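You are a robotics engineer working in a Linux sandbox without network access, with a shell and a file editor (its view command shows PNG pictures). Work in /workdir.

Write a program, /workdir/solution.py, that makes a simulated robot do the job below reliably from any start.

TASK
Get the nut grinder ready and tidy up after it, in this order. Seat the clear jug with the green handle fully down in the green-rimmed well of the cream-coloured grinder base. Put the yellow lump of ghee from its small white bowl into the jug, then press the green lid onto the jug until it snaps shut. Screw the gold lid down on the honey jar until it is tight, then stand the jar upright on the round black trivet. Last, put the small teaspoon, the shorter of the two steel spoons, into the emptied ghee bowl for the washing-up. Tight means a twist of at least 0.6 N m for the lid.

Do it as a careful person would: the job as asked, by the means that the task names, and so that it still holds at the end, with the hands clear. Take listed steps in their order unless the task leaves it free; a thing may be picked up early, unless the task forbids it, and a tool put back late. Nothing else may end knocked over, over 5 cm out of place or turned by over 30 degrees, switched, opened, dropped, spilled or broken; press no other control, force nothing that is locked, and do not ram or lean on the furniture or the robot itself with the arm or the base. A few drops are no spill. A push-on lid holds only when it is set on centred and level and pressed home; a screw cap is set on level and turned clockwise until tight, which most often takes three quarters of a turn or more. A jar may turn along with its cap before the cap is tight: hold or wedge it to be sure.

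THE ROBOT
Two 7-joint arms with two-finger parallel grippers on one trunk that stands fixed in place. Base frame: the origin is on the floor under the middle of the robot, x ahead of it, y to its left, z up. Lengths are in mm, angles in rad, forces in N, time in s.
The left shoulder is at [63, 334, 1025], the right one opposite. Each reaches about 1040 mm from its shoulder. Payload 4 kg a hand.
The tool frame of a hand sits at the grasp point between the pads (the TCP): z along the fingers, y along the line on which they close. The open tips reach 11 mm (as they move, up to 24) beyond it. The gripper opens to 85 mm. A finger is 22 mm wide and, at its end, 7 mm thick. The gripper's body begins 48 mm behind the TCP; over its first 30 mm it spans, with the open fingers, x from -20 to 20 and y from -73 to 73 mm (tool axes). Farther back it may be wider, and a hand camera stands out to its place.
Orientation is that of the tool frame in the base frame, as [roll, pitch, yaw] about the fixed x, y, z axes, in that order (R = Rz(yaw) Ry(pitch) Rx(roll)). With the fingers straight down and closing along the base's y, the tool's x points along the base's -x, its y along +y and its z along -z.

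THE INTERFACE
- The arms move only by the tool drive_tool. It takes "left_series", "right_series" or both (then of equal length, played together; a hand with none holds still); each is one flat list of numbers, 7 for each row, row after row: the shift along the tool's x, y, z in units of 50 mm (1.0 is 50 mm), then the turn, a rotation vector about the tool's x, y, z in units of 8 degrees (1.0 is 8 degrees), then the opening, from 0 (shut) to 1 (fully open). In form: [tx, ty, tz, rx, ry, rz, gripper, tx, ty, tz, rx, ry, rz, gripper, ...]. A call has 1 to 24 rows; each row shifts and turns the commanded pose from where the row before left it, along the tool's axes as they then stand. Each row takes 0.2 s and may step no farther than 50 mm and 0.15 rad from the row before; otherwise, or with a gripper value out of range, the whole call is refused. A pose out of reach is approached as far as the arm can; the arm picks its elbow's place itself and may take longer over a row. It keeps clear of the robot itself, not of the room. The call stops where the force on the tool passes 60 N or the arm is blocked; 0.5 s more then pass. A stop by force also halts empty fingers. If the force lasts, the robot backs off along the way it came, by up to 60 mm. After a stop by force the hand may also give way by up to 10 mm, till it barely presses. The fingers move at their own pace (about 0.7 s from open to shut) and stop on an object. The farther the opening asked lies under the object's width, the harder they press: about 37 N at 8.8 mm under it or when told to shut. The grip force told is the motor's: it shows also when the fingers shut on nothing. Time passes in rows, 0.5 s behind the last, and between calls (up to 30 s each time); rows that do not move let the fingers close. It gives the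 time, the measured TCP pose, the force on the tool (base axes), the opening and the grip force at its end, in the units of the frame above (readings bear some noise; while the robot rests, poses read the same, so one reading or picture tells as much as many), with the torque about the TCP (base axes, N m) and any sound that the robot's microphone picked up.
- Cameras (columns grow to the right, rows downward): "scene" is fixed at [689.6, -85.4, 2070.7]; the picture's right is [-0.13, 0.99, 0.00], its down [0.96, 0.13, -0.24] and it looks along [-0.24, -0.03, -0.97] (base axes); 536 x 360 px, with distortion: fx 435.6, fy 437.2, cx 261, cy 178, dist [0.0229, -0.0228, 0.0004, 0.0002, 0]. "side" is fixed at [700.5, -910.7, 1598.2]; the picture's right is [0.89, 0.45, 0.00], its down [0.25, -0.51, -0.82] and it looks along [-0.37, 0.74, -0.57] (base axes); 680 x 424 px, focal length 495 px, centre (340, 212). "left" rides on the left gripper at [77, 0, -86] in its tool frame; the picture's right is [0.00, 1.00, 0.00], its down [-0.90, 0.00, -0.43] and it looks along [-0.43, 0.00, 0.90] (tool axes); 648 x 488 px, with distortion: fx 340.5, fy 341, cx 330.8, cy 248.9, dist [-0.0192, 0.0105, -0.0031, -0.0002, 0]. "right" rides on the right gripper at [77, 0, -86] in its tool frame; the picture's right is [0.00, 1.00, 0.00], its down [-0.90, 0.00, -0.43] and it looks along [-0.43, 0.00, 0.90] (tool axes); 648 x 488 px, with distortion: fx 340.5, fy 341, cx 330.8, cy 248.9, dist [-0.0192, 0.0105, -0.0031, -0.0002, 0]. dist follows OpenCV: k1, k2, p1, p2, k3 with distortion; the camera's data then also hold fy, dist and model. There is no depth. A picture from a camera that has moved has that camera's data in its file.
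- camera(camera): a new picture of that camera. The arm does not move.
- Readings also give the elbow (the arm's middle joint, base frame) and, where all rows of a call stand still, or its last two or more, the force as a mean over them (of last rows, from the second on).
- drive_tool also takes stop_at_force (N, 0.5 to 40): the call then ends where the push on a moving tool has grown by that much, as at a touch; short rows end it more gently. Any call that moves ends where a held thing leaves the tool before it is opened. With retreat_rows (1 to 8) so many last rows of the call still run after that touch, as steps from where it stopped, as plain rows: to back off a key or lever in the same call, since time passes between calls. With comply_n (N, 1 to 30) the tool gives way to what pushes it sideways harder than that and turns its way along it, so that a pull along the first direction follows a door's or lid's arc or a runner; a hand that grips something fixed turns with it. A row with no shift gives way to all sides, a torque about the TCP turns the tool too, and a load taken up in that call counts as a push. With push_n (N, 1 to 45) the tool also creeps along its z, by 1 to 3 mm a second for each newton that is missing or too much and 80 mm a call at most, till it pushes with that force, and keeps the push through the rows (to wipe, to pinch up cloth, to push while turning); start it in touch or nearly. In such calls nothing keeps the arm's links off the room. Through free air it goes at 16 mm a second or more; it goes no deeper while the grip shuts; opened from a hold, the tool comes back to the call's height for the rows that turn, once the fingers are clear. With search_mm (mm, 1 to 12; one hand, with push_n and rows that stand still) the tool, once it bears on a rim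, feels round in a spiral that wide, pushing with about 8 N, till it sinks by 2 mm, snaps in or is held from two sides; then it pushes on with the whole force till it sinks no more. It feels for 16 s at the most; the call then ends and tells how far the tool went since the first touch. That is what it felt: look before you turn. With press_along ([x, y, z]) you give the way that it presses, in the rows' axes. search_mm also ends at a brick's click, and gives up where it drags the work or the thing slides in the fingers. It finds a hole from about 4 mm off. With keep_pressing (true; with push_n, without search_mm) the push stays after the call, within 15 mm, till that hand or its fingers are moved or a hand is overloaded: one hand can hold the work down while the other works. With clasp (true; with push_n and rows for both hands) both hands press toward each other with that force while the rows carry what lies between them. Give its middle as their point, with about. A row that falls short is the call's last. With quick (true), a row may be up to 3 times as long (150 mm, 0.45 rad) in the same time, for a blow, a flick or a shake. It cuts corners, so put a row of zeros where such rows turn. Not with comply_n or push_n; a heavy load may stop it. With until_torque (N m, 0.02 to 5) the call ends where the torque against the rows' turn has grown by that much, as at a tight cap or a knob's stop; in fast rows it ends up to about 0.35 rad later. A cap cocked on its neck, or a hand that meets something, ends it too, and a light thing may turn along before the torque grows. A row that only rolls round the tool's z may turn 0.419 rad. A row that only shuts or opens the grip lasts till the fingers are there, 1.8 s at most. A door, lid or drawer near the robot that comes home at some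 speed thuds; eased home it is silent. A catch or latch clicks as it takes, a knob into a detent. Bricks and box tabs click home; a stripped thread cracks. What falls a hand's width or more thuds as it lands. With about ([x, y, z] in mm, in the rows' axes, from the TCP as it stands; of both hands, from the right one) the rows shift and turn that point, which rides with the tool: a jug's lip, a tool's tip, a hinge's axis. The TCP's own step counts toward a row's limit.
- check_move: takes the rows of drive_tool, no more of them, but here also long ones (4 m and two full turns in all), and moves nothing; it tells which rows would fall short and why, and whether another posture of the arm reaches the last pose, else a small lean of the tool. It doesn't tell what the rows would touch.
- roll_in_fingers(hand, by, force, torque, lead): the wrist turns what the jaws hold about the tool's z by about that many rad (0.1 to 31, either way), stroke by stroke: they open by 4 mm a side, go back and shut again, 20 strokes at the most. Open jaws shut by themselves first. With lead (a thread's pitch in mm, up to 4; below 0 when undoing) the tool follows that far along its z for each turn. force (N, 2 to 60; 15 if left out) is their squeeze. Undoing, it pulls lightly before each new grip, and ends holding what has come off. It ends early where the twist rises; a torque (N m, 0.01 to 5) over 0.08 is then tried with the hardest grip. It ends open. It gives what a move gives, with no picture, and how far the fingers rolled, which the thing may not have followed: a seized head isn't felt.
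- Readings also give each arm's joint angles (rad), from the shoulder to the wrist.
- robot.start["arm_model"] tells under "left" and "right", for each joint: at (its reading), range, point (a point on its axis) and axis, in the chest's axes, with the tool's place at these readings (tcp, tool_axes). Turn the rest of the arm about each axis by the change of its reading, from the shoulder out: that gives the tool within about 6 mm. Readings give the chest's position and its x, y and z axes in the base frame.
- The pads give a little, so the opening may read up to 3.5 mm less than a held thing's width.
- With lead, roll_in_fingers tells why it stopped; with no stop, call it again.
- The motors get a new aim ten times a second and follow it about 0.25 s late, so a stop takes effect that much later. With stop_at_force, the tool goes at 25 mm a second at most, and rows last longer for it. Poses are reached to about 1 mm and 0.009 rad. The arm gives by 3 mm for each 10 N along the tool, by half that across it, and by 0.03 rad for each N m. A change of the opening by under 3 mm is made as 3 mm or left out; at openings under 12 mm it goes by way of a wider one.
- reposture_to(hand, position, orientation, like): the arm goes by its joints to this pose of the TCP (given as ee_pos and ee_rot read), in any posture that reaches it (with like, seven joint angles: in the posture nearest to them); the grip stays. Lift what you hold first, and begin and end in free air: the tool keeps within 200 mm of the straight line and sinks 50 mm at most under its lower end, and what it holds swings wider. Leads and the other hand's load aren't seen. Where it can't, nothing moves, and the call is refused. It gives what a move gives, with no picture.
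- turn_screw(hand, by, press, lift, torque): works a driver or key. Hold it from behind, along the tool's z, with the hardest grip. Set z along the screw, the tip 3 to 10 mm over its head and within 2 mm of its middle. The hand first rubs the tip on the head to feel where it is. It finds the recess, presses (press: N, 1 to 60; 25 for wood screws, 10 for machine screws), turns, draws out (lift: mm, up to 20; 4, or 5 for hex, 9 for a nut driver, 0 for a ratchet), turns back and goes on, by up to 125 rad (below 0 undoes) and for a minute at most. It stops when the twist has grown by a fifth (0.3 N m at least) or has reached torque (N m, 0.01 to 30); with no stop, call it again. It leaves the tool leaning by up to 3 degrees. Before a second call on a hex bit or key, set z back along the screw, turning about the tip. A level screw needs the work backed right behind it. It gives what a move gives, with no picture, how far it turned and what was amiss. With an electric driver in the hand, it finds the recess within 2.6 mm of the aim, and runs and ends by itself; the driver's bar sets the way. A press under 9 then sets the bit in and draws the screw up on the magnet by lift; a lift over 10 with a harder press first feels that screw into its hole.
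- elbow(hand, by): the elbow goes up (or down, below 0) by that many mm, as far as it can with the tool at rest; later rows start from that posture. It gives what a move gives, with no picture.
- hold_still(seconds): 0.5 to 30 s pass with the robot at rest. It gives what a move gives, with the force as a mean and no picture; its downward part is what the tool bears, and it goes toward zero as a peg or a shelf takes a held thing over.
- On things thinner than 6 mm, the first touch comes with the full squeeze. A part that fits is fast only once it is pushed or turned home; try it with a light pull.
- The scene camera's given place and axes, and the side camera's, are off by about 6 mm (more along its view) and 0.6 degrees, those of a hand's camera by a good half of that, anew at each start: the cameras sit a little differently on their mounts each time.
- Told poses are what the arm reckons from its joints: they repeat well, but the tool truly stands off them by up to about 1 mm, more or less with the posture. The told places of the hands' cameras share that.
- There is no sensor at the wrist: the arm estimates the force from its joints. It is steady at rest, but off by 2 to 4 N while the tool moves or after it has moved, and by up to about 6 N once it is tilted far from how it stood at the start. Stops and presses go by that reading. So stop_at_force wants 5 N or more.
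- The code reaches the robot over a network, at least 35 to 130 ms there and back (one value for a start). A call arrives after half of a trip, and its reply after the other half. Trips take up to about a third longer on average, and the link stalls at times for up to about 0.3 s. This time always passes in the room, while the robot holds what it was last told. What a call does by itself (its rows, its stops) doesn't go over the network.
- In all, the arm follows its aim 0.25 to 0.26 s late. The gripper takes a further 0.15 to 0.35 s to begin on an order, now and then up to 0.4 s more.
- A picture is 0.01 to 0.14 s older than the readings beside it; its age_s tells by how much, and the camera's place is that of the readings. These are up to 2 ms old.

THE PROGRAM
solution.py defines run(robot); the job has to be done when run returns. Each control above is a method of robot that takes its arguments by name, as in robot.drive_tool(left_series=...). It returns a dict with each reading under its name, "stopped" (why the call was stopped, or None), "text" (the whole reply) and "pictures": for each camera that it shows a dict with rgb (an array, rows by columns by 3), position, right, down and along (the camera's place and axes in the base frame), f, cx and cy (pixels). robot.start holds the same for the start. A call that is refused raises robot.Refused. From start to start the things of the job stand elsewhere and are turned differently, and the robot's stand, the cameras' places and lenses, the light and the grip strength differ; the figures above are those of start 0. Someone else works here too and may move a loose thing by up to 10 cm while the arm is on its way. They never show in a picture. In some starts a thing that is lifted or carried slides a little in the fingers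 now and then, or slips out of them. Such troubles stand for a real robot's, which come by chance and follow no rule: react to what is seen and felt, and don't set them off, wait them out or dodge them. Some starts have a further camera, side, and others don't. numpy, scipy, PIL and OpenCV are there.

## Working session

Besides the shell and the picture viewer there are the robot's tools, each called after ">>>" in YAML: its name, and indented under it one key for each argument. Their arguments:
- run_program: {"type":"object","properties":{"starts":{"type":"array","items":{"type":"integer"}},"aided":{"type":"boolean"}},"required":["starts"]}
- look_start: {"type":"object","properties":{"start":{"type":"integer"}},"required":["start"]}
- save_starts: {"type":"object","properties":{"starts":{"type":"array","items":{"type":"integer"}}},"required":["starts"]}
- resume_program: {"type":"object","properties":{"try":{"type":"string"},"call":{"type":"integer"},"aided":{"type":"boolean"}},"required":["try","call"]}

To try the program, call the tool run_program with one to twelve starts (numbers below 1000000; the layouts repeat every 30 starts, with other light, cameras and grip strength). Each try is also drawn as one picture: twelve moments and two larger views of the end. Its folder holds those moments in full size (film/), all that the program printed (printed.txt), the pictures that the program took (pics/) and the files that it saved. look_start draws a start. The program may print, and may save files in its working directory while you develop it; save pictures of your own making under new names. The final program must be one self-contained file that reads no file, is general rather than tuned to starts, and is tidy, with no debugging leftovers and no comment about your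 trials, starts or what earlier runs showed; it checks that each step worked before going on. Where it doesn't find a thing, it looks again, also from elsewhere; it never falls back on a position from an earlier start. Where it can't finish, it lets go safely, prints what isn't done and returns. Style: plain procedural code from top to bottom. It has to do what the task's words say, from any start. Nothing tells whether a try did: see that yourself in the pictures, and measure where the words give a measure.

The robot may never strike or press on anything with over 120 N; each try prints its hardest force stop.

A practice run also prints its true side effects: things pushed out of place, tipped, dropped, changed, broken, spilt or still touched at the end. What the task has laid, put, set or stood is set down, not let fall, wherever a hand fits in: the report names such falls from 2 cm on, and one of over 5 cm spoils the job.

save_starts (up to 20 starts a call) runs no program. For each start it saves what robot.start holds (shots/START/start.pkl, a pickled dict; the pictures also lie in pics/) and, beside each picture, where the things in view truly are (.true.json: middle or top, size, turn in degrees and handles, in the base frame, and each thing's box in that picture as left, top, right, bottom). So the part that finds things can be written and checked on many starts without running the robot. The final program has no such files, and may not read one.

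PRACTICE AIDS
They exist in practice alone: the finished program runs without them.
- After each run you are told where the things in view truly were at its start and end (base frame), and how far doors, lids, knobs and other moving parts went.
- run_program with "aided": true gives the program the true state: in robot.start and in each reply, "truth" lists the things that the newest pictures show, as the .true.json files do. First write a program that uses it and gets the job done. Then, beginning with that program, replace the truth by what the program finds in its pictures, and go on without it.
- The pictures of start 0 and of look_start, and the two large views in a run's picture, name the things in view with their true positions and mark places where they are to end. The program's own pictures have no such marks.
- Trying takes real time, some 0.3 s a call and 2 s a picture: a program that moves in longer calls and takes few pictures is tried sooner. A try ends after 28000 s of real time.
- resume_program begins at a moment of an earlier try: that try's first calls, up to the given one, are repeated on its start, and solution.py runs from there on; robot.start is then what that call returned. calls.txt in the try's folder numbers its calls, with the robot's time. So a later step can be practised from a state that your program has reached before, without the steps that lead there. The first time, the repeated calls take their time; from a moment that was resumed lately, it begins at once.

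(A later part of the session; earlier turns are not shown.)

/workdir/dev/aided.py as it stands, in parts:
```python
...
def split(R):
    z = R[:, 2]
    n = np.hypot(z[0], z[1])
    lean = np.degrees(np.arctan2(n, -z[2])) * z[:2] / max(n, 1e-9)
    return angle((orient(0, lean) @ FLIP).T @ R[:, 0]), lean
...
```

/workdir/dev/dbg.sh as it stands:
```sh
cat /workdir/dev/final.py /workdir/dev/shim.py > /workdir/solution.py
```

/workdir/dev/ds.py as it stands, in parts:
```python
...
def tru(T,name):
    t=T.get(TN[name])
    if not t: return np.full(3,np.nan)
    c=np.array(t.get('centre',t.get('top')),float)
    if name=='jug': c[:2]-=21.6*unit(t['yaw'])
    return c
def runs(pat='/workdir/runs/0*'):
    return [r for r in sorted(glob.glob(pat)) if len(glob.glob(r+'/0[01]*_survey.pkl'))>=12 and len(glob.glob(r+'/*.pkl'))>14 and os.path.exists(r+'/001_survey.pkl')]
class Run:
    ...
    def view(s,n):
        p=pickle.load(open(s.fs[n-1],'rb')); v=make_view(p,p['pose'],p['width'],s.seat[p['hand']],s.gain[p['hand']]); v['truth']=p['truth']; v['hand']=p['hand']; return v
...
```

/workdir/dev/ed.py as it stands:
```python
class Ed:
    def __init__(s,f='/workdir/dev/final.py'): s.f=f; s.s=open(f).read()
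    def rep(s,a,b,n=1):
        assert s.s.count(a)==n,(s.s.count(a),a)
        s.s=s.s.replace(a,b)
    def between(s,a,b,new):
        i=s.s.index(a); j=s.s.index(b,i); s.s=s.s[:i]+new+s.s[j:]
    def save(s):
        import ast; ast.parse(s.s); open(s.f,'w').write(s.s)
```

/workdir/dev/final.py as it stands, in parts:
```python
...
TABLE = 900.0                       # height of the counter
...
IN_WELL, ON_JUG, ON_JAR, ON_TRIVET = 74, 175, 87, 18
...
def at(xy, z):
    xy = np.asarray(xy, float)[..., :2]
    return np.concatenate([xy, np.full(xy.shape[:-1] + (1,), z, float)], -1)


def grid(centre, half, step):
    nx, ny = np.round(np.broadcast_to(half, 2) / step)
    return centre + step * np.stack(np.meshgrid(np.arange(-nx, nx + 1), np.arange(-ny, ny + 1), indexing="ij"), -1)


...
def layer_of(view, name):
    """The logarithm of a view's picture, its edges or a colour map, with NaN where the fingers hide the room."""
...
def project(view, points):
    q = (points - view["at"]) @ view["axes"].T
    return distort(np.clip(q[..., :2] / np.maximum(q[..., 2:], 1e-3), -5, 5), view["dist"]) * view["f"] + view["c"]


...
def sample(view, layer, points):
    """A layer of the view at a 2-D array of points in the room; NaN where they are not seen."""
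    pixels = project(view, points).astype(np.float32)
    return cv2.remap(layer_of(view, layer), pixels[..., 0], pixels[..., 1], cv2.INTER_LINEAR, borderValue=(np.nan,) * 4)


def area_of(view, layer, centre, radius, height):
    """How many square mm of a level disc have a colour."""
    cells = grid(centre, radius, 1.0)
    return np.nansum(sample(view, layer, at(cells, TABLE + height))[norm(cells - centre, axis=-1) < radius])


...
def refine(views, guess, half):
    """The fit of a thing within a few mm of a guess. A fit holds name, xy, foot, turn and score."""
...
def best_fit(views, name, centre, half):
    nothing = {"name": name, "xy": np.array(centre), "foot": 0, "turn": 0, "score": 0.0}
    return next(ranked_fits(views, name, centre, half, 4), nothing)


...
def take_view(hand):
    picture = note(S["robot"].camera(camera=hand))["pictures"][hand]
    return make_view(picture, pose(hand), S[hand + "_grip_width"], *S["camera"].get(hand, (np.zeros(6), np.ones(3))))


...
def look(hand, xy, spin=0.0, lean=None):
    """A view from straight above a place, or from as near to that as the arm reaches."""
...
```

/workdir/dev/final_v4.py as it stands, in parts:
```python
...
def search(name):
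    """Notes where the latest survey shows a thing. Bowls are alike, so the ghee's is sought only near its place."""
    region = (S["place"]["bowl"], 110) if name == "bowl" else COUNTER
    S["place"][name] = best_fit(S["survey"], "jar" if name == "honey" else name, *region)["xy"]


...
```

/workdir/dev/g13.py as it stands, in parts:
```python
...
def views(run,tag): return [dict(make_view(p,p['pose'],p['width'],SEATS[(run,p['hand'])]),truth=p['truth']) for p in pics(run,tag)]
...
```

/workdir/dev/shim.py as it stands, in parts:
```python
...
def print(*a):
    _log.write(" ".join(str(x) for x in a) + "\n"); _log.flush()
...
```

```bash
cd /workdir; sed -n 860,1294p dev/final.py
```

```text
def withdraw(hand):
    """Backs the hand out along its fingers, having let go of what it is not meant to carry."""
    if hand not in S["taken"] and S[hand + "_finger_force"] > 1:
        grip(hand, min(S[hand + "_grip_width"] + 12, 85))
    p, R = S["aim"][hand]
    if p[2] < HIGH - 30:
        p = p - 60 * R[:, 2]
        move(hand, p, within_reach(hand, p, R), step=20)


def levelled(R, axes):
    """The tool's axes turned the least way that makes a held thing stand upright."""
    up = R @ axes[:, 2]
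    return rotvec(np.cross(up, UP)) @ R


def lower_into(hand, held, grasp, xy, floor, rim, hop, touch, feel=False):
    """Sets a held thing's foot down at the height floor. If it lands on the rim, it tries by hops to each side.

    Before each try, held tells from a picture how the thing sits in the fingers. With feel, the hand also feels
    round on the rim for the way in. Gives the place at which the thing came to stand.
    """
    for offset in [(0, 0), *hop * unit(np.arange(0, 360, 60)), *2 * hop * unit(np.arange(15, 360, 45))]:
        foot, axes = held(take_view(hand), *grasp)
        if foot[2] < grasp[0][2] - 15:
            raise Setback("it has slid so far up that the fingertips are in its way")
        R = levelled(S["aim"][hand][1], axes)
        p = at(xy + offset, TABLE + floor) - R @ foot
        move(hand, p + (rim + 8) * UP, R, step=10)
        if not move(hand, p - 12 * UP, step=2, touch=touch):
            raise Setback("there is nothing underneath to set it on")
        if feel and pose(hand)[0][2] > p[2] + 0.55 * rim:
            drive(hand, [[0] * 7], push_n=5, search_mm=4)
            S["aim"][hand] = (pose(hand)[0], R)
        if pose(hand)[0][2] < p[2] + 0.55 * rim:
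            return (pose(hand)[0] + R @ foot)[:2]
        move(hand, p + (rim + 8) * UP, step=10)
        resync(hand)
    raise Setback("it does not go in")


def put_back(hand):
    """Sets down what a hand holds where it was taken from."""
    if hand in S["taken"] and S[hand + "_finger_force"] > 1 and S[hand + "_grip_width"] > 1.2:
        p, R, opening, carry = S["taken"][hand]
        if norm(pose(hand)[0] - p) > 4 and travel(hand, p + 20 * UP, R, carry, step=20):
            move(hand, p - 20 * UP, step=2, touch=5)
        grip(hand, opening)
    S["taken"].pop(hand, None)


def recover():
    """Empties the hands and takes them out of the way. The right one first makes room if the left is at the jar."""
    actions = [(withdraw, "right"), (park, "right")] if is_sideways("left") else []
    for action, hand in actions + [(action, hand) for hand in SHOULDER for action in (put_back, withdraw, park)]:
        try:
            action(hand)
        except (Setback, S["robot"].Refused) as trouble:
            print(f"While clearing the {hand} hand: {trouble}")


# ------------------------------------------------------------------------------------------------------ the steps

def note_seated(jug):
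    S["tall"]["jug"] = (jug["xy"], 68, 212)
    S["tall"]["handle"] = (jug["xy"] + 84 * unit(jug["turn"]), 18, 175)


def seat_jug():
    """Pinches the jug's wall and lowers it into the well, with its handle toward the robot."""
    if "well" not in S["place"]:
        locate("right", "well")
    jug = locate("right", "jug")
    if jug["foot"] == IN_WELL and norm(jug["xy"] - S["place"]["well"]) < 6:
        note_seated(jug)
        return True
    if jug["foot"] == 0:
        locate("right", "well")
    well = S["place"]["well"]
    S["tall"]["grinder"] = (well, 78, 90)
    options = []
    for spot in jug["turn"] + np.arange(60, 301, 15):
        p = at(jug["xy"] + 60 * unit(spot), TABLE + jug["foot"] + 98)
        for heading in (spot + 90, spot - 90):
            for swing in np.array([165, 180, 195]) - jug["turn"]:
                before, after = wrap(heading - outward("right", p)), wrap(heading + swing - outward("right", well))
                cost = max(abs(before), abs(after)) + 0.2 * abs(before - after)
                options.append((cost, p, orient(heading, -3 * unit(spot)), swing))
    p, R, swing = best_grasp(options, 32)
    reach_down("right", jug, p, R, 32, slack=2)
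    carry = TABLE + 218
    grasp = take("right", jug, (1.5, 6), carry)
    rise("right", min(p[2] + 25, carry), step=10)
    rise("right", carry, step=20)
    R = about_z(swing) @ R
    move("right", at(well - (R @ grasp[0])[:2], carry), R, step=25, turn=6)
    lower_into("right", held_jug, grasp, well, IN_WELL, rim=14, hop=3, touch=7)
    release("right", 25)
    withdraw("right")
    S["place"]["jug"] = well
    return False


def carry_ghee(p, R, step, touch=None):
    """Moves with the ghee, closing the fingers further whenever it yields to them."""
    while True:
        try:
            return move("left", p, R, step, touch=touch)
        except Slipped:
            grip("left", max(S["opening"]["left"] - 4, 12))
            if S["left_finger_force"] < 1:
                raise


def add_ghee():
    """Takes the ghee with a light grip, and lets it go as deep in the jug as the hand fits."""
    jug = locate("left", "jug")
    if area_of(jug["view"], "yellow", jug["xy"], 58, IN_WELL + 30) > 50:
        return True
    ghee = locate("left", "ghee")
    in_bowl = best_fit([ghee["view"]], "bowl", ghee["xy"], 35)["score"] > 0.9
    opening = 58 if in_bowl else 72
    p = at(ghee["xy"], TABLE + 30)
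    reach_down("left", ghee, p, upright_grasp("left", p, opening), opening, slack=45)
    S["place"].setdefault("bowl", ghee["xy"])
    remember_grasp("left", TABLE + 240)
    p, R = S["aim"]["left"]
    for width in np.arange(opening - 3.5, 14, -3.3):
        grip("left", width)
        if 49 < width < 56:
            p = p - 2 * UP
            try:
                move("left", p, R)
            except Slipped:
                pass
        if width < 40 and S["left_finger_force"] > 4.5:
            break
    else:
        raise Setback("the fingers missed the ghee")
    carry_ghee(p + 45 * UP, R, 10)
    carry_ghee(at(p, TABLE + 240), within_reach("left", at(p, TABLE + 240), R), 25)
    out = outward("left", jug["xy"])
    p = at(jug["xy"], TABLE + 240)
    carry_ghee(p, within_reach("left", p, orient(out, 12 * unit(out))), 25)
    confirm("left", jug)
    p = at(p, TABLE + 188)
    R = within_reach("left", p, orient(out))
    carry_ghee(p, R, 15)
    carry_ghee(p - 33 * UP, R, 5, touch=5)
    release("left", 50)
    grip("left", 35)
    rise("left", step=20)
    return False


def close_jug():
    """Sets the green lid on the jug, level and centred, and presses until it snaps."""
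    lid = locate("right", "green lid")
    on_jug = lid["foot"] >= ON_JUG and norm(lid["xy"] - S["place"]["jug"]) < 3
    if on_jug and "snap" in S["heard"]:
        return True
    if lid["foot"] == 0:
        note_seated(locate("right", "jug"))
    jug = S["place"]["jug"]
    # With the fingertips down on the lid, its round knob cannot roll between the pads.
    p = at(lid["xy"], TABLE + lid["foot"] + 29)
    R = upright_grasp("right", p, 44)
    reach_down("right", lid, p, R, 44, slack=14)
    carry = TABLE + 245
    grasp = take("right", lid, (28, 37), carry)
    S["heard"] = ""
    if not (on_jug and lid["foot"] == ON_JUG):
        rise("right", min(p[2] + 30, carry), step=10)
        R = about_z(outward("right", jug) - outward("right", p)) @ R
        rise("right", carry, step=25)
        move("right", at(jug - (R @ grasp[0])[:2], carry), R, step=25)
        lower_into("right", held_green_lid, grasp, jug, ON_JUG + 1, rim=8, hop=1.2, touch=10)
    del S["taken"]["right"]
    S["place"]["green lid"] = jug
    for _ in range(18):
        if "snap" in S["heard"] or S["right_force"][2] > 36:
            break
        shift("right", -2 * UP)
    move("right", at(S["aim"]["right"][0], pose("right")[0][2]))
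    release("right", 50)
    withdraw("right")
    return False


def reach_for_jar(name):
    """Brings the open left hand round the jar from the side, while the right camera watches its honey or its lid."""
    xy = locate("right", name)["xy"]
    park("right")
    S["opening"]["left"] = 85
    turn_sideways()
    R = from_side(side_heading(xy))
    move("left", at(xy, HIGH - 25) - 80 * R[:, 2], R, step=25)
    jar = follow("right", name, xy)
    if jar is None or norm(jar["xy"] - xy) > 5:
        raise Setback("the jar is no longer where it was")
    p = at(jar["xy"], TABLE + 47 + (ON_TRIVET if jar["foot"] > ON_JAR else 0))
    for gap, lift in ((80, 90), (80, 0), (40, 0), (0, 0)):
        if move("left", p - gap * R[:, 2] + lift * UP, step=5, touch=9):
            raise Setback("something bars the way to the jar")
        confirm("right", jar)
    return jar


def take_jar(name):
    for _ in range(4):
        try:
            jar = reach_for_jar(name)
        except Setback as trouble:
            print(f"Setback while reaching for the jar: {trouble}")
            park("right")
            withdraw("left")
        else:
            return jar, take("left", jar, (64, 72), JAR_CARRY)
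    raise Setback("the jar cannot be taken")


def move_jar(p, R, **options):
    """Moves with the jar. If it slides down through the fingers it has come to stand, and is let go at once."""
    try:
        touched = move("left", p, R, **options)
        if S["left_grip_width"] > 64 and S["left_finger_force"] > 10:
            return touched
    except Slipped:
        pass
    release("left", 85)
    raise Setback("the jar slid out of the fingers")


def carry_jar(xy, lid=None):
    """Lifts the jar a little and takes it over a place, in short stages so that it is not dragged if it slips.

    Given how its lid sat in the fingers, it also sees how far the jar has sunk in them, and lifts it the more.
    """
    p, R = S["aim"]["left"]
    heading = heading_and_lean(R)[0]
    swing = min(side_heading(xy) - heading, 0)
    count = 1 + int(max(norm(xy - p[:2]) / 25, -swing / 8))
    for share in np.arange(count + 1) / count:
        sunk = 0 if lid is None else (R @ (lid[0] - held_gold_lid(take_view("left"), *lid)[0]))[2]
        R = from_side(heading + share * swing)
        move_jar(at(p[:2] + share * (xy - p[:2]), JAR_CARRY + np.clip(sunk, 0, 25)), R, step=9, turn=4)


def set_jar_down(foot):
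    p, R = S["aim"]["left"]
    p = at(p, TABLE + foot + 47)
    if not move_jar(p - 22 * UP, R, step=2, touch=6) or pose("left")[0][2] > p[2] + 30:
        raise Setback("the jar does not come to stand where it should")


def let_jar_go():
    release("left", 85)
    withdraw("left")
    park("left")


def twist():
    """The twist between the two hands, in N m."""
    return (S["right_moment"][2] - S["left_moment"][2]) / 2


def turn_lid(xy, start, end, most):
    """Turns the gold lid in strokes from heading start to end, by most degrees or until tight. Tells whether tight."""
    way = np.sign(start - end)
    slack = twist()
    tight = False
    while most > 0 and not tight:
        heading, p = start, at(xy, TABLE + 102)
        move("right", p + 2 * UP, orient(heading))
        grip("right", 0)
        if not 55 < S["right_grip_width"] < 62 or S["left_grip_width"] < 64:
            grip("right", 68)
            raise Setback("the fingers missed the gold lid")
        move("right", p)
        while way * (heading - end) > 0.5 and most > 0 and not tight:
            by = min(abs(heading - end), 8 if twist() - slack < 0.3 else 2)
            heading, most, p = heading - way * by, most - by, p - way * by / 100 * UP
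            move("right", p, orient(heading))
            S["screwed"] = max(S["screwed"] + way * by, 0)
            tight = way > 0 and twist() - slack > TIGHT
        grip("right", 68)
    return tight


def close_jar():
    """Sets the gold lid on the jar and screws it tight, with the left hand holding the jar."""
    trivet = locate("left", "trivet")["xy"]
    lid = locate("right", "gold lid")
    capped = lid["foot"] >= ON_JAR
    if not capped:
        S["tall"]["jar"] = (locate("right", "honey")["xy"], 37, 100)
        p = at(lid["xy"], TABLE + lid["foot"] + 21)
        R = upright_grasp("right", p, 76)
        reach_down("right", lid, p, R, 76, slack=3)
        grasp = take("right", lid, (55, 62))
        shift("right", 25 * UP, step=10)
    jar, _ = take_jar("gold lid" if capped else "honey")

    # Both hands need room, away from the grinder and within the right arm's reach.
    well = S["place"]["well"]
    if norm(jar["xy"] - well) < 225 or norm(jar["xy"] - SHOULDER["right"][:2]) > 630 or jar["foot"] > ON_JAR:
        spot = well + 235 * unit(angle(trivet - well))
        carry_jar(spot)
        move_jar(at(spot, JAR_CARRY), from_side(side_heading(spot)), turn=4)
        set_jar_down(0)
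        jar = {**jar, "xy": spot, "foot": min(jar["foot"], ON_JAR)}
    jar = refine([look("right", jar["xy"])], jar, 14)
    if jar["score"] < THINGS[jar["name"]]["close"][0]:
        raise Setback("the jar is not in the left hand")
    xy = S["place"]["honey"] = jar["xy"]

    facing = heading_and_lean(S["aim"]["left"][1])[0]
    start, end = facing + 35, max(facing - 35, outward("right", xy) - 168)
    middle = orient((start + end) / 2)
    if capped:
        S["opening"]["right"] = 68
    p = at(xy - [0, 30], HIGH)
    move("right", p, within_reach("right", p, middle), step=25)
    move("right", at(xy, TABLE + 150), orient(start), step=25)
    if not capped:
        xy = lower_into("right", held_gold_lid, grasp, xy, ON_JAR + 2, rim=7, hop=1.2, touch=5, feel=True)
        S["screwed"], S["place"]["gold lid"] = 0, xy
        release("right", 68)
        resync("right")
        confirm("right", {**lid, "xy": xy, "foot": ON_JAR + 2})
    tight = turn_lid(xy, start, end, 720)
    cocked = tight and S["screwed"] < 120
    if cocked:
        turn_lid(xy, end, start, S["screwed"] + 45)
    move("right", at(xy, TABLE + 145), middle, step=15)
    if cocked or not tight:
        raise Setback("the gold lid did not take its thread")
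    park("right")
    let_jar_go()
    return True


def stand_jar():
    """Stands the jar in the middle of the trivet."""
    lid = locate("left", "gold lid")
    trivet = locate("left", "trivet")["xy"]
    if lid["foot"] == ON_JAR + ON_TRIVET and norm(lid["xy"] - trivet) < 35:
        S["tall"]["jar"] = (lid["xy"], 37, 120)
        return True
    if lid["foot"] < ON_JAR:
        raise Setback("the gold lid is off the jar")
    _, grasp = take_jar("gold lid")
    park("right")
    carry_jar(trivet, grasp)
    trivet = watch("right", "trivet", outward("right", trivet))
    park("right")
    carry_jar(trivet, grasp)
    set_jar_down(ON_TRIVET)
    S["place"]["gold lid"] = trivet
    let_jar_go()
    return False


def over_bowl(bowl, tip):
    """The pose at which the held teaspoon's tip is at the bottom of the bowl, with its handle raised."""
    out = outward("right", bowl)
    for lean in range(35, 70):
        R = orient(out, lean * unit(out))
        p = at(bowl - 6 * unit(out), TABLE + 12) - R @ tip
        if reaches("right", p + 20 * UP, R):
            break
    return p, R


def clear_spoon():
    """Takes the teaspoon by its neck and lays it in the bowl, head first."""
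    bowl = locate("left", "bowl")
    if area_of(bowl["view"], "streaked", bowl["xy"], 45, 25) > 150:
        return True
    spoon = locate("right", "teaspoon")
    along = unit(spoon["turn"])
    neck = at(spoon["xy"] + 5 * along, TABLE + 2.5)
    options = []
    for lean in [np.zeros(2), *12 * unit(np.arange(0, 360, 45)), *24 * unit(np.arange(0, 360, 45))]:
        R = within_reach("right", neck + 80 * UP, orient(spoon["turn"] + 180, lean))
        options.append((3 * norm(lean), neck - 23 * R[:, 2], R))
    reach_down("right", spoon, *best_grasp(options, 28), 28, slack=8)
    foot, axes = take("right", spoon, (1.5, 14))
    tip = foot + axes @ at(57 * along, 9.5)
    shift("right", 30 * UP, step=10)
    p, R = over_bowl(bowl["xy"], tip)
    before = at(p[:2] - 80 * unit(outward("right", p)), HIGH)
    rise("right", step=30)
    move("right", before, within_reach("right", before, R), step=30)
    move("right", p + 70 * UP, within_reach("right", p + 70 * UP, R), step=20)
    p, R = over_bowl(watch("left", "bowl", -60), tip)
    move("right", p + 70 * UP, within_reach("right", p + 70 * UP, R), step=20)
    move("right", p + 20 * UP, R, step=10)
    if not move("right", p - 25 * UP, step=2, touch=5):
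        raise Setback("the teaspoon did not meet the bowl")
    release("right", 25)
    withdraw("right")
    return False


STEPS = [(seat_jug, "seat the jug in the grinder's well"),
         (add_ghee, "put the ghee into the jug"),
         (close_jug, "press the green lid onto the jug"),
         (close_jar, "screw the gold lid tight on the honey jar"),
         (stand_jar, "stand the jar on the trivet"),
         (clear_spoon, "put the teaspoon into the ghee bowl")]


def run(robot):
    S.clear()
    S.update(robot=robot, heard="", camera={}, place={}, tall={}, taken={}, barred=[], screwed=0)
    note(robot.start)
    S["aim"] = {hand: pose(hand) for hand in SHOULDER}
    S["opening"] = {hand: 85 for hand in SHOULDER}
    for number, (step, task) in enumerate(STEPS):
        for _ in range(8):
            try:
                if len(S["camera"]) < 2 or len(S["survey"]) < 12:
                    survey()
                if step():
                    break
            except (Setback, robot.Refused) as trouble:
                print(f"Setback while trying to {task}: {trouble}")
                recover()
        else:
            recover()
            print("Not done: " + "; ".join(task for _, task in STEPS[number:]))
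            return
    recover()
    print("All done.")
```

```bash
cd /workdir; cat dev/shim.py; cat dev/ds.py; cat sm2.sh; sh sm2.sh runs/044_*
```

```text
# ---- development shim
import pickle
_log = open("log.txt", "w")
def print(*a):
    _log.write(" ".join(str(x) for x in a) + "\n"); _log.flush()
np.set_printoptions(suppress=True, precision=1, linewidth=200)
T = {}; D = {"n": 0, "t": 0}
TN = {'well':'grinder well','green lid':'grinder lid','gold lid':'lid','trivet':'trivet','jar':'honey jar','honey':'honey jar','jug':'grinder jug','bowl':'ghee bowl','ghee':'ghee lump','teaspoon':'teaspoon'}
def _tru(name):
    t = T.get(TN[name])
    if not t: return np.full(3, np.nan)
    c = np.array(t.get("centre", t.get("top")), float)
    if name == "jug": c[:2] -= 21.6 * unit(t["yaw"])
    return c
_note = note
def note(r):
    for t in r.get("truth") or []: T[t["name"]] = t
    D["t"] = r.get("time"); D["r"] = r
    return _note(r)
_drive = drive
def drive(hand, rows, **o):
    r = _drive(hand, rows, **o)
    extra = [l[:110] for l in r["text"].split("\n") if not l.startswith(("left_", "right_", "time", "chest", "left joints", "right joints", "truth", "head"))]
    print(f"{r['time']} {hand[0]} n{len(rows)} {r[hand+'_ee_pos']} F{r[hand+'_force']} w{r[hand+'_grip_width']} f{r[hand+'_finger_force']} tw{twist():.2f} J{np.round(r[hand+'_joint angles'],1).tolist()} {extra or ''}")
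    return r
_take_view = take_view
def take_view(hand):
    import sys
    v = _take_view(hand)
    f = sys._getframe(1); names = []
    while f and len(names) < 5: names.append(f.f_code.co_name); f = f.f_back
    tag = next((n for n in names if n in ("survey", "follow", "confirm", "watch")), names[0] if names[0] not in ("view_from",) else "look")
    pic = dict(D["r"]["pictures"][hand]); pic.update(pose=pose(hand), hand=hand, width=S[hand + "_grip_width"], truth=dict(T), seat=S["camera"].get(hand, [None])[0])
    D["n"] += 1
    pickle.dump(pic, open(f"{D['n']:03d}_{tag}.pkl", "wb"))
    return v
def _show(kind, f):
    print(f"  FIT {kind} #{D['n']} {f['name']} {f['xy']} foot {f['foot']} turn {f['turn']:.0f} score {f['score']:.2f} err {f['xy'] - _tru(f['name'])[:2]}")
_best_fit, _refine = best_fit, refine
def best_fit(views, *a):
    D["in"] = True; f = _best_fit(views, *a); D["in"] = False
    _show("survey" if len(views) > 1 else "look", f); return f
_likely = likely_places
def likely_places(hand, name):
    D["in"] = True; P = _likely(hand, name); D["in"] = False
    print(f"  PLACES {name} err", [round(float(norm(p - _tru(name)[:2]))) if T else p for p in P]); return P
def refine(*a):
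    f = _refine(*a)
    if not D.get("in"): _show("close", f)
    return f
def _held(fn, name):
    def g(view, foot, axes):
        f, a = fn(view, foot, axes)
        p, R = view["tool"]; t = T.get(TN[name]) or {"size": [0, 0, 0], "tilt": None}
        print(f"  HELD {name} slid {f - foot} turned {np.degrees(turn_between(axes, a))} err {p + R @ (f + a[:, 2] * t['size'][2] / 2) - _tru(name)} tilt {t['tilt']}")
        return f, a
    return g
held_jug, held_green_lid, held_gold_lid = _held(held_jug, "jug"), _held(held_green_lid, "green lid"), _held(held_gold_lid, "gold lid")
_area_of = area_of
def area_of(*a):
    x = _area_of(*a); print(f"  AREA {a[1]} {x:.0f}"); return x
_take_posture = take_posture
def take_posture(hand, *a, **k):
    _take_posture(hand, *a, **k); print("  POSTURE", hand, S[hand + "_joint angles"])
def _step(fn):
    def g():
        print("=====", fn.__name__); return fn()
    return g
STEPS = [(_step(f), t) for f, t in STEPS]
import sys,pickle,glob,re,os
sys.path.insert(0,'/workdir/dev')
import final as F
from final import *
np.set_printoptions(suppress=True,precision=2,linewidth=220)
TN = {'well':'grinder well','green lid':'grinder lid','gold lid':'lid','trivet':'trivet','jar':'honey jar','honey':'honey jar','jug':'grinder jug','bowl':'ghee bowl','ghee':'ghee lump','teaspoon':'teaspoon'}
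def tru(T,name):
    t=T.get(TN[name])
    if not t: return np.full(3,np.nan)
    c=np.array(t.get('centre',t.get('top')),float)
    if name=='jug': c[:2]-=21.6*unit(t['yaw'])
    return c
def runs(pat='/workdir/runs/0*'):
    return [r for r in sorted(glob.glob(pat)) if len(glob.glob(r+'/0[01]*_survey.pkl'))>=12 and len(glob.glob(r+'/*.pkl'))>14 and os.path.exists(r+'/001_survey.pkl')]
class Run:
    def __init__(s,d,balance=True):
        s.d=d; s.fs=sorted(glob.glob(d+'/*.pkl')); s.seat={}; s.gain={}
        for f in s.fs[12:60]:
            p=pickle.load(open(f,'rb'))
            if p['seat'] is not None: s.seat[p['hand']]=p['seat']
            if len(s.seat)==2: break
        P=[pickle.load(open(f,'rb')) for f in s.fs[:12]]; s.T=P[-1]['truth']
        for h,side,Q in (('right',-1,P[:6]),('left',1,P[6:])):
            s.seat.setdefault(h,np.zeros(6))
            s.gain[h]=find_gain([make_view(p,p['pose'],p['width'],np.zeros(6),np.ones(3)) for p in Q],np.array([520.,side*200.])) if balance else np.ones(3)
    def view(s,n):
        p=pickle.load(open(s.fs[n-1],'rb')); v=make_view(p,p['pose'],p['width'],s.seat[p['hand']],s.gain[p['hand']]); v['truth']=p['truth']; v['hand']=p['hand']; return v
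    def survey(s): return [s.view(n) for n in range(1,13)]
    def fits(s,kind):
        return [(int(m[1]),m[2],np.array([float(m[3]),float(m[4])]),int(m[5]),float(m[6]),float(m[7])) for m in re.finditer(r'FIT '+kind+r' #(\d+) ([a-z ]+) \[ *([-\d.]+) +([-\d.]+) *\] foot (\d+) turn (-?\d+) score ([-\d.]+)',open(s.d+'/log.txt').read())]
def tw(c): return np.array([np.log(c[1]), np.log(c[1]**2/(c[0]*c[2])), np.log(c[0]/c[2])])
for d in "$@"; do echo "#### $d  $(grep -c HELD $d/log.txt) held"; grep -E "Setback|While|Not done|All done|Traceback|heard: [^s]" $d/log.txt | sed 's/ J\[[^]]*\]//' | cut -c1-170; done
#### runs/044_start218  20 held
All done.
#### runs/044_start229  22 held
Setback while trying to put the teaspoon into the ghee bowl: the teaspoon is no longer where it was
All done.
#### runs/044_start302  17 held
All done.
#### runs/044_start304  18 held
Setback while trying to put the ghee into the jug: stopped in row 5 (left hand): the held thing left the tool; the commanded pose is now the measured one
All done.
#### runs/044_start307  15 held
All done.
#### runs/044_start324  16 held
Setback while trying to put the ghee into the jug: stopped in row 5 (left hand): the held thing left the tool; the commanded pose is now the measured one
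All done.
#### runs/044_start343  17 held
All done.
#### runs/044_start353  16 held
All done.
#### runs/044_start360  19 held
Setback while trying to put the teaspoon into the ghee bowl: the teaspoon is no longer where it was
All done.
#### runs/044_start363  14 held
All done.
```

```bash
cd /workdir; grep -n "area" runs/044_*/log.txt | cut -c1-200 | head -60
```

```text
(no output)
```

```bash
cd /workdir; for d in runs/044_* runs/035_* runs/038_*; do echo "$d $(grep AREA $d/log.txt | tr -s ' ' | tr '\n' ' ')"; done; grep PLACES runs/044_*/log.txt | grep -v 'err \[[0-9],\|err \[[0-9]\]' | cut -c1-200
```

```text
runs/044_start218  AREA yellow 0  AREA yellow 638  AREA streaked 0  AREA streaked 626 
runs/044_start229  AREA yellow 0  AREA yellow 134  AREA streaked 0  AREA streaked 0  AREA streaked 635 
runs/044_start302  AREA yellow 2  AREA yellow 1109  AREA streaked 0  AREA streaked 690 
runs/044_start304  AREA yellow 0  AREA yellow 0  AREA yellow 1849  AREA streaked 0  AREA streaked 582 
runs/044_start307  AREA yellow 9  AREA yellow 1813  AREA streaked 0  AREA streaked 782 
runs/044_start324  AREA yellow 0  AREA yellow 0  AREA yellow 1844  AREA streaked 1  AREA streaked 643 
runs/044_start343  AREA yellow 0  AREA yellow 1588  AREA streaked 0  AREA streaked 602 
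runs/044_start353  AREA yellow 3  AREA yellow 2085  AREA streaked 0  AREA streaked 612 
runs/044_start360  AREA yellow 0  AREA yellow 0  AREA yellow 1002  AREA streaked 0  AREA streaked 0  AREA streaked 741 
runs/044_start363  AREA yellow 0  AREA yellow 1773  AREA streaked 6  AREA streaked 822 
runs/035_start145  AREA yellow 0  AREA yellow 2147  AREA streaked 0  AREA streaked 527 
runs/035_start146  AREA yellow 0  AREA yellow 2016  AREA streaked 3  AREA streaked 789 
runs/035_start148  AREA yellow 0  AREA yellow 0  AREA yellow 1002  AREA streaked 0  AREA streaked 696 
runs/035_start149  AREA yellow 0  AREA yellow 1328  AREA streaked 0  AREA streaked 649 
runs/035_start155  AREA yellow 0  AREA yellow 496  AREA streaked 0  AREA streaked 731 
runs/035_start161  AREA yellow 0  AREA yellow 1729  AREA streaked 0  AREA streaked 589 
runs/035_start171  AREA yellow 0  AREA yellow 2081  AREA streaked 0  AREA streaked 781 
runs/035_start173  AREA yellow 4  AREA yellow 1904  AREA streaked 0  AREA streaked 654 
runs/035_start176  AREA yellow 0  AREA yellow 1378  AREA streaked 0  AREA streaked 607 
runs/035_start180  AREA yellow 0  AREA yellow 1203  AREA streaked 0  AREA streaked 670 
runs/038_start212  AREA yellow 1  AREA yellow 803  AREA streaked 0  AREA streaked 647 
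runs/038_start216 
runs/038_start217 
runs/038_start218 
runs/038_start223 
runs/038_start225  AREA yellow 8  AREA yellow 345  AREA streaked 0  AREA streaked 804 
runs/038_start228 
runs/038_start229  AREA yellow 0  AREA yellow 850  AREA streaked 0  AREA streaked 0  AREA streaked 0  AREA streaked 0  AREA streaked 0  AREA streaked 0  AREA streaked 0  AREA streaked 0 
runs/038_start230 
runs/038_start232  AREA yellow 0  AREA yellow 1928  AREA streaked 0  AREA streaked 625 
runs/038_start234  AREA yellow 0  AREA yellow 1389  AREA streaked 0  AREA streaked 719 
runs/038_start237  AREA yellow 0  AREA yellow 1551  AREA streaked 0  AREA streaked 0  AREA streaked 878 
runs/044_start307/log.txt:  PLACES ghee err [211, 5, 225, 123]
```

```bash
cd /workdir; grep -n -B3 "AREA yellow 134" runs/044_start229/log.txt | sed 's/ J\[[^]]*\]//' | cut -c1-200; grep -n -B3 "AREA yellow 345" runs/038_start225/log.txt | sed 's/ J\[[^]]*\]//' | cut -c1-200; grep -n -A16 "PLACES ghee" runs/044_start307/log.txt | sed 's/ J\[[^]]*\]//' | cut -c1-200
```

```text
84-166.2 l n2 [401.7, -11.6, 1173.9] F[0.0, -1.9, 0.1] w84.8 f0.0 tw-0.17 
85-  FIT survey #28 jug [480.7 -90.6] foot 74 turn 166 score 1.19 err [-0.3 -0.4]
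86-  FIT close #28 jug [480.7 -90.5] foot 74 turn 165 score 1.20 err [-0.2 -0.3]
87:  AREA yellow 134
82-  FIT look #27 jug [ 431.9 -140.2] foot 74 turn 165 score 1.24 err [ 0.2 -0.3]
83-195.6 l n2 [362.6, -52.1, 1173.3] F[-1.1, -0.2, -0.5] w84.8 f0.1 tw-0.01 
84-  FIT survey #28 jug [ 431.8 -140.2] foot 74 turn 164 score 1.19 err [ 0.1 -0.3]
85:  AREA yellow 345
55:  PLACES ghee err [211, 5, 225, 123]
56-122.4 l n13 [435.5, 518.5, 1173.0] F[0.5, -0.1, -0.8] w85.1 f0.1 tw0.12 
57-  FIT look #23 ghee [554.2 547.3] foot 0 turn 0 score 0.29 err [ 20.2 211.3]
58-124.5 l n2 [514.6, 530.6, 1173.6] F[-0.2, -1.5, -0.1] w85.1 f0.1 tw0.01 
59-  FIT look #24 ghee [494.4 550.7] foot 0 turn 0 score 0.75 err [-39.6 214.7]
60-125.9 l n2 [454.8, 531.6, 1173.7] F[1.8, 0.6, 0.7] w85.1 f0.1 tw0.08 
61-  FIT look #25 ghee [609.3 530.8] foot 0 turn 0 score 0.28 err [ 75.3 194.8]
62-127.9 l n5 [491.5, 330.9, 1172.8] F[1.3, 0.4, -0.5] w85.1 f0.1 tw0.09 
63-  FIT look #26 ghee [536.2 333.8] foot 0 turn 0 score 1.72 err [ 2.2 -2.2]
64-  FIT look #26 bowl [535.4 336.3] foot 0 turn 0 score 1.27 err [0.4 1.3]
65-129.6 l n3 [535.2, 333.9, 1166.3] F[-1.1, -0.9, 0.9] w58.2 f0.1 tw0.01 
66-138.1 l n10 [536.1, 332.8, 984.3] F[0.6, -0.6, 0.6] w58.2 f0.1 tw0.12 
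67-  FIT close #27 ghee [533.5 335.6] foot 0 turn 0 score 1.55 err [-0.5 -0.4]
68-141.2 l n11 [536.3, 334.1, 936.7] F[0.6, -0.4, -0.1] w58.2 f0.0 tw0.12 ['stopped in row 11 (left hand): the force on the tool changed by as much as was asked; the commanded pose now l']
69-141.9 l n1 [535.9, 333.1, 937.8] F[1.4, -0.4, -0.6] w58.2 f0.0 tw0.12 
70-  FIT close #28 ghee [534.6 334.7] foot 0 turn 0 score 1.40 err [0.6 0.7]
71-143.3 l n1 [535.9, 333.2, 937.7] F[1.3, -0.3, -0.6] w54.4 f0.2 tw0.12 
```

```bash
cd /workdir/dev; cat > c12.py <<'E'
from ds import *
ims=[]
for d,n in (('044_start229',27),('044_start229',28),('038_start225',27),('038_start225',28),('035_start155',None),('044_start218',None)):
    R=Run('/workdir/runs/'+d)
    L=open(R.d+'/log.txt').read().split('\n')
    if n is None:
        i=[k for k,l in enumerate(L) if 'AREA yellow' in l][-1]
        n=int(re.search(r'#(\d+)',L[i-1])[1])-1
    v=R.view(n); c=tru(v['truth'],'jug')
    px=project(v,at(c[:2],TABLE+IN_WELL+30)).astype(int)
    im=v['rgb'][max(px[1]-110,0):px[1]+110,max(px[0]-110,0):px[0]+110]
    y=(np.nan_to_num(layer_of(v,'yellow'))*255).astype(np.uint8)[max(px[1]-110,0):px[1]+110,max(px[0]-110,0):px[0]+110]
    print(d,n,area_of(v,'yellow',c[:2],58,IN_WELL+30),area_of(v,'bright',c[:2],58,IN_WELL+30))
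    o=np.zeros((440,220,3),np.uint8); o[:im.shape[0],:im.shape[1]]=im; o[220:220+im.shape[0],:im.shape[1]]=y[...,None]; ims.append(o)
cv2.imwrite('/workdir/dev/o.png',np.hstack(ims)[...,::-1])
E
python c12.py
```

```text
044_start229 27 134.32388 3014.124
044_start229 28 606.6399 7152.4424
038_start225 27 304.8958 6033.374
038_start225 28 750.10144 8213.01
035_start155 27 836.2228 2974.8958
044_start218 27 638.3222 4510.0586
```

View /workdir/dev/o.png

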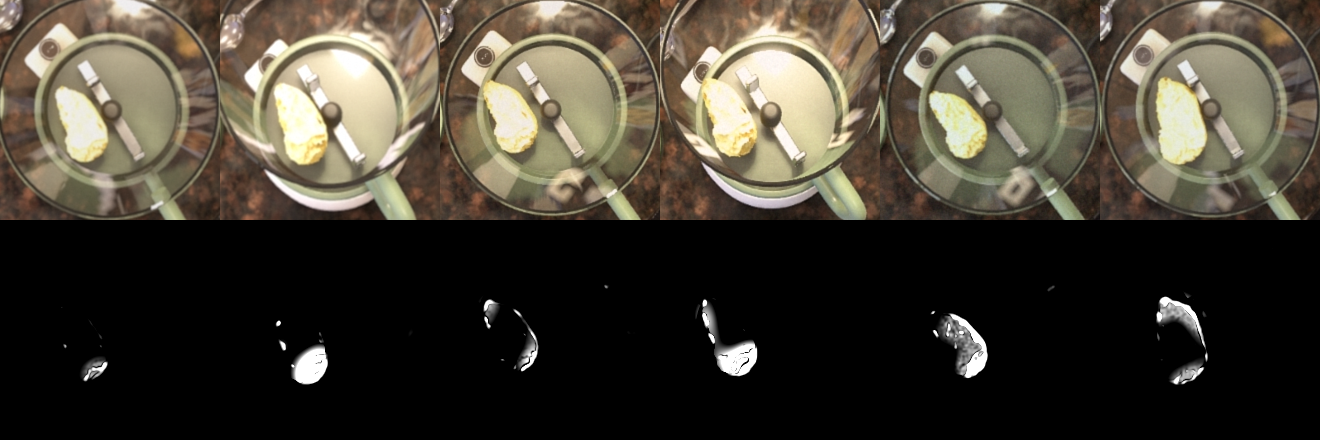

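```bash
cd /workdir/dev; cat > c13.py <<'E'
from ds import *
for d in runs():
    L=open(d+'/log.txt').read().split('\n')
    R=None; out=[]
    for i,l in enumerate(L):
        if 'AREA yellow' in l:
            R=R or Run(d)
            n=int(re.search(r'#(\d+)',L[i-1])[1])
            row=[]
            for k in (n-1,n):
                v=R.view(k); c=tru(v['truth'],'jug')
                row.append(round(float(area_of(v,'yellow',c[:2],58,IN_WELL+30))))
            out.append(row)
    print(d[-12:],out,flush=True)
E
python c13.py
```

```text
032_start122 [[1, 0], [2077, 2071]]
032_start126 [[0, 0], [428, 619]]
032_start127 [[0, 0], [2013, 2131]]
032_start129 [[0, 0], [1707, 2026]]
032_start134 [[0, 0], [2000, 1273]]
032_start136 [[0, 0], [1991, 2122]]
032_start137 [[0, 0], [1689, 1875]]
032_start138 [[0, 0], [1727, 1727]]
032_start142 [[0, 0], [1707, 1506]]
032_start143 [[0, 0], [933, 1669]]
035_start145 [[0, 0], [1727, 1838]]
035_start146 [[0, 0], [2215, 2313]]
035_start148 [[0, 0], [0, 0], [720, 1889]]
035_start149 [[0, 0], [1624, 1789]]
035_start155 [[1, 0], [836, 773]]
035_start161 [[0, 0], [1797, 1764]]
035_start171 [[0, 0], [1987, 2098]]
035_start173 [[6, 0], [1892, 2071]]
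035_start176 [[0, 0], [1125, 733]]
035_start180 [[0, 0], [2047, 2262]]
038_start212 [[0, 0], [347, 600]]
038_start218 []
038_start225 [[3, 0], [305, 750]]
038_start229 [[0, 0], [651, 619]]
038_start230 []
038_start232 [[0, 0], [2021, 1989]]
038_start234 [[0, 0], [1760, 1800]]
038_start237 [[0, 0], [1164, 1785]]
044_start218 [[0, 0], [638, 847]]
044_start229 [[0, 0], [134, 607]]
044_start302 [[1, 0], [1108, 1378]]
044_start304 [[0, 0], [0, 0], [1848, 1278]]
044_start307 [[13, 0], [1815, 2127]]
044_start324 [[0, 0], [0, 0], [1844, 1948]]
044_start343 [[0, 0], [1587, 1718]]
044_start353 [[2, 0], [2084, 2199]]
044_start360 [[0, 0], [0, 0], [1001, 1319]]
044_start363 [[0, 0], [1773, 1847]]
```

```bash
cd /workdir/dev; cp final.py final_v5.py; cat > e1.py <<'E'
from ed import Ed
e=Ed()
e.rep('''def area_of(view, layer, centre, radius, height):
    """How many square mm of a level disc have a colour."""
    cells = grid(centre, radius, 1.0)
    return np.nansum(sample(view, layer, at(cells, TABLE + height))[norm(cells - centre, axis=-1) < radius])
''','''def area_of(views, layer, centre, radius, height):
    """How many square mm of a level disc have a colour, as a mean over the views."""
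    cells = grid(centre, radius, 1.0)
    inside = norm(cells - centre, axis=-1) < radius
    return np.mean([np.nansum(sample(view, layer, at(cells, TABLE + height))[inside]) for view in views])
''')
e.rep('''as seen from straight above, with that view; or None."""''','''as seen from straight above, with the views of it; or None."""''')
e.rep('''        view = look(hand, xy)
        fit = best_fit([view], name, xy, 110)
        gap,''','''        views = [look(hand, xy)]
        fit = best_fit(views, name, xy, 110)
        gap,''')
e.rep('''        aside = take_view(hand)
        fit = best_fit([view, aside], name, xy, 15)
        score = max(score, refine([aside], fit, 3)["score"])
''','''        views.append(take_view(hand))
        fit = best_fit(views, name, xy, 15)
        score = max(score, refine(views[1:], fit, 3)["score"])
''')
e.rep('''return {**fit, "view": view}''','''return {**fit, "views": views}''')
e.rep('''area_of(jug["view"], ''','''area_of(jug["views"], ''')
e.rep('''best_fit([ghee["view"]], ''','''best_fit(ghee["views"], ''')
e.rep('''area_of(bowl["view"], ''','''area_of(bowl["views"], ''')
e.save()
E
python e1.py; grep -n '"view"\]' final.py; cd ..; sh dev/dbg.sh; python -c "import ast;ast.parse(open('solution.py').read())"; df -h /workdir | tail -1; du -sh runs
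```

```text
/dev/vda        252G  7.8G   74G  10% /
5.4G	runs
```

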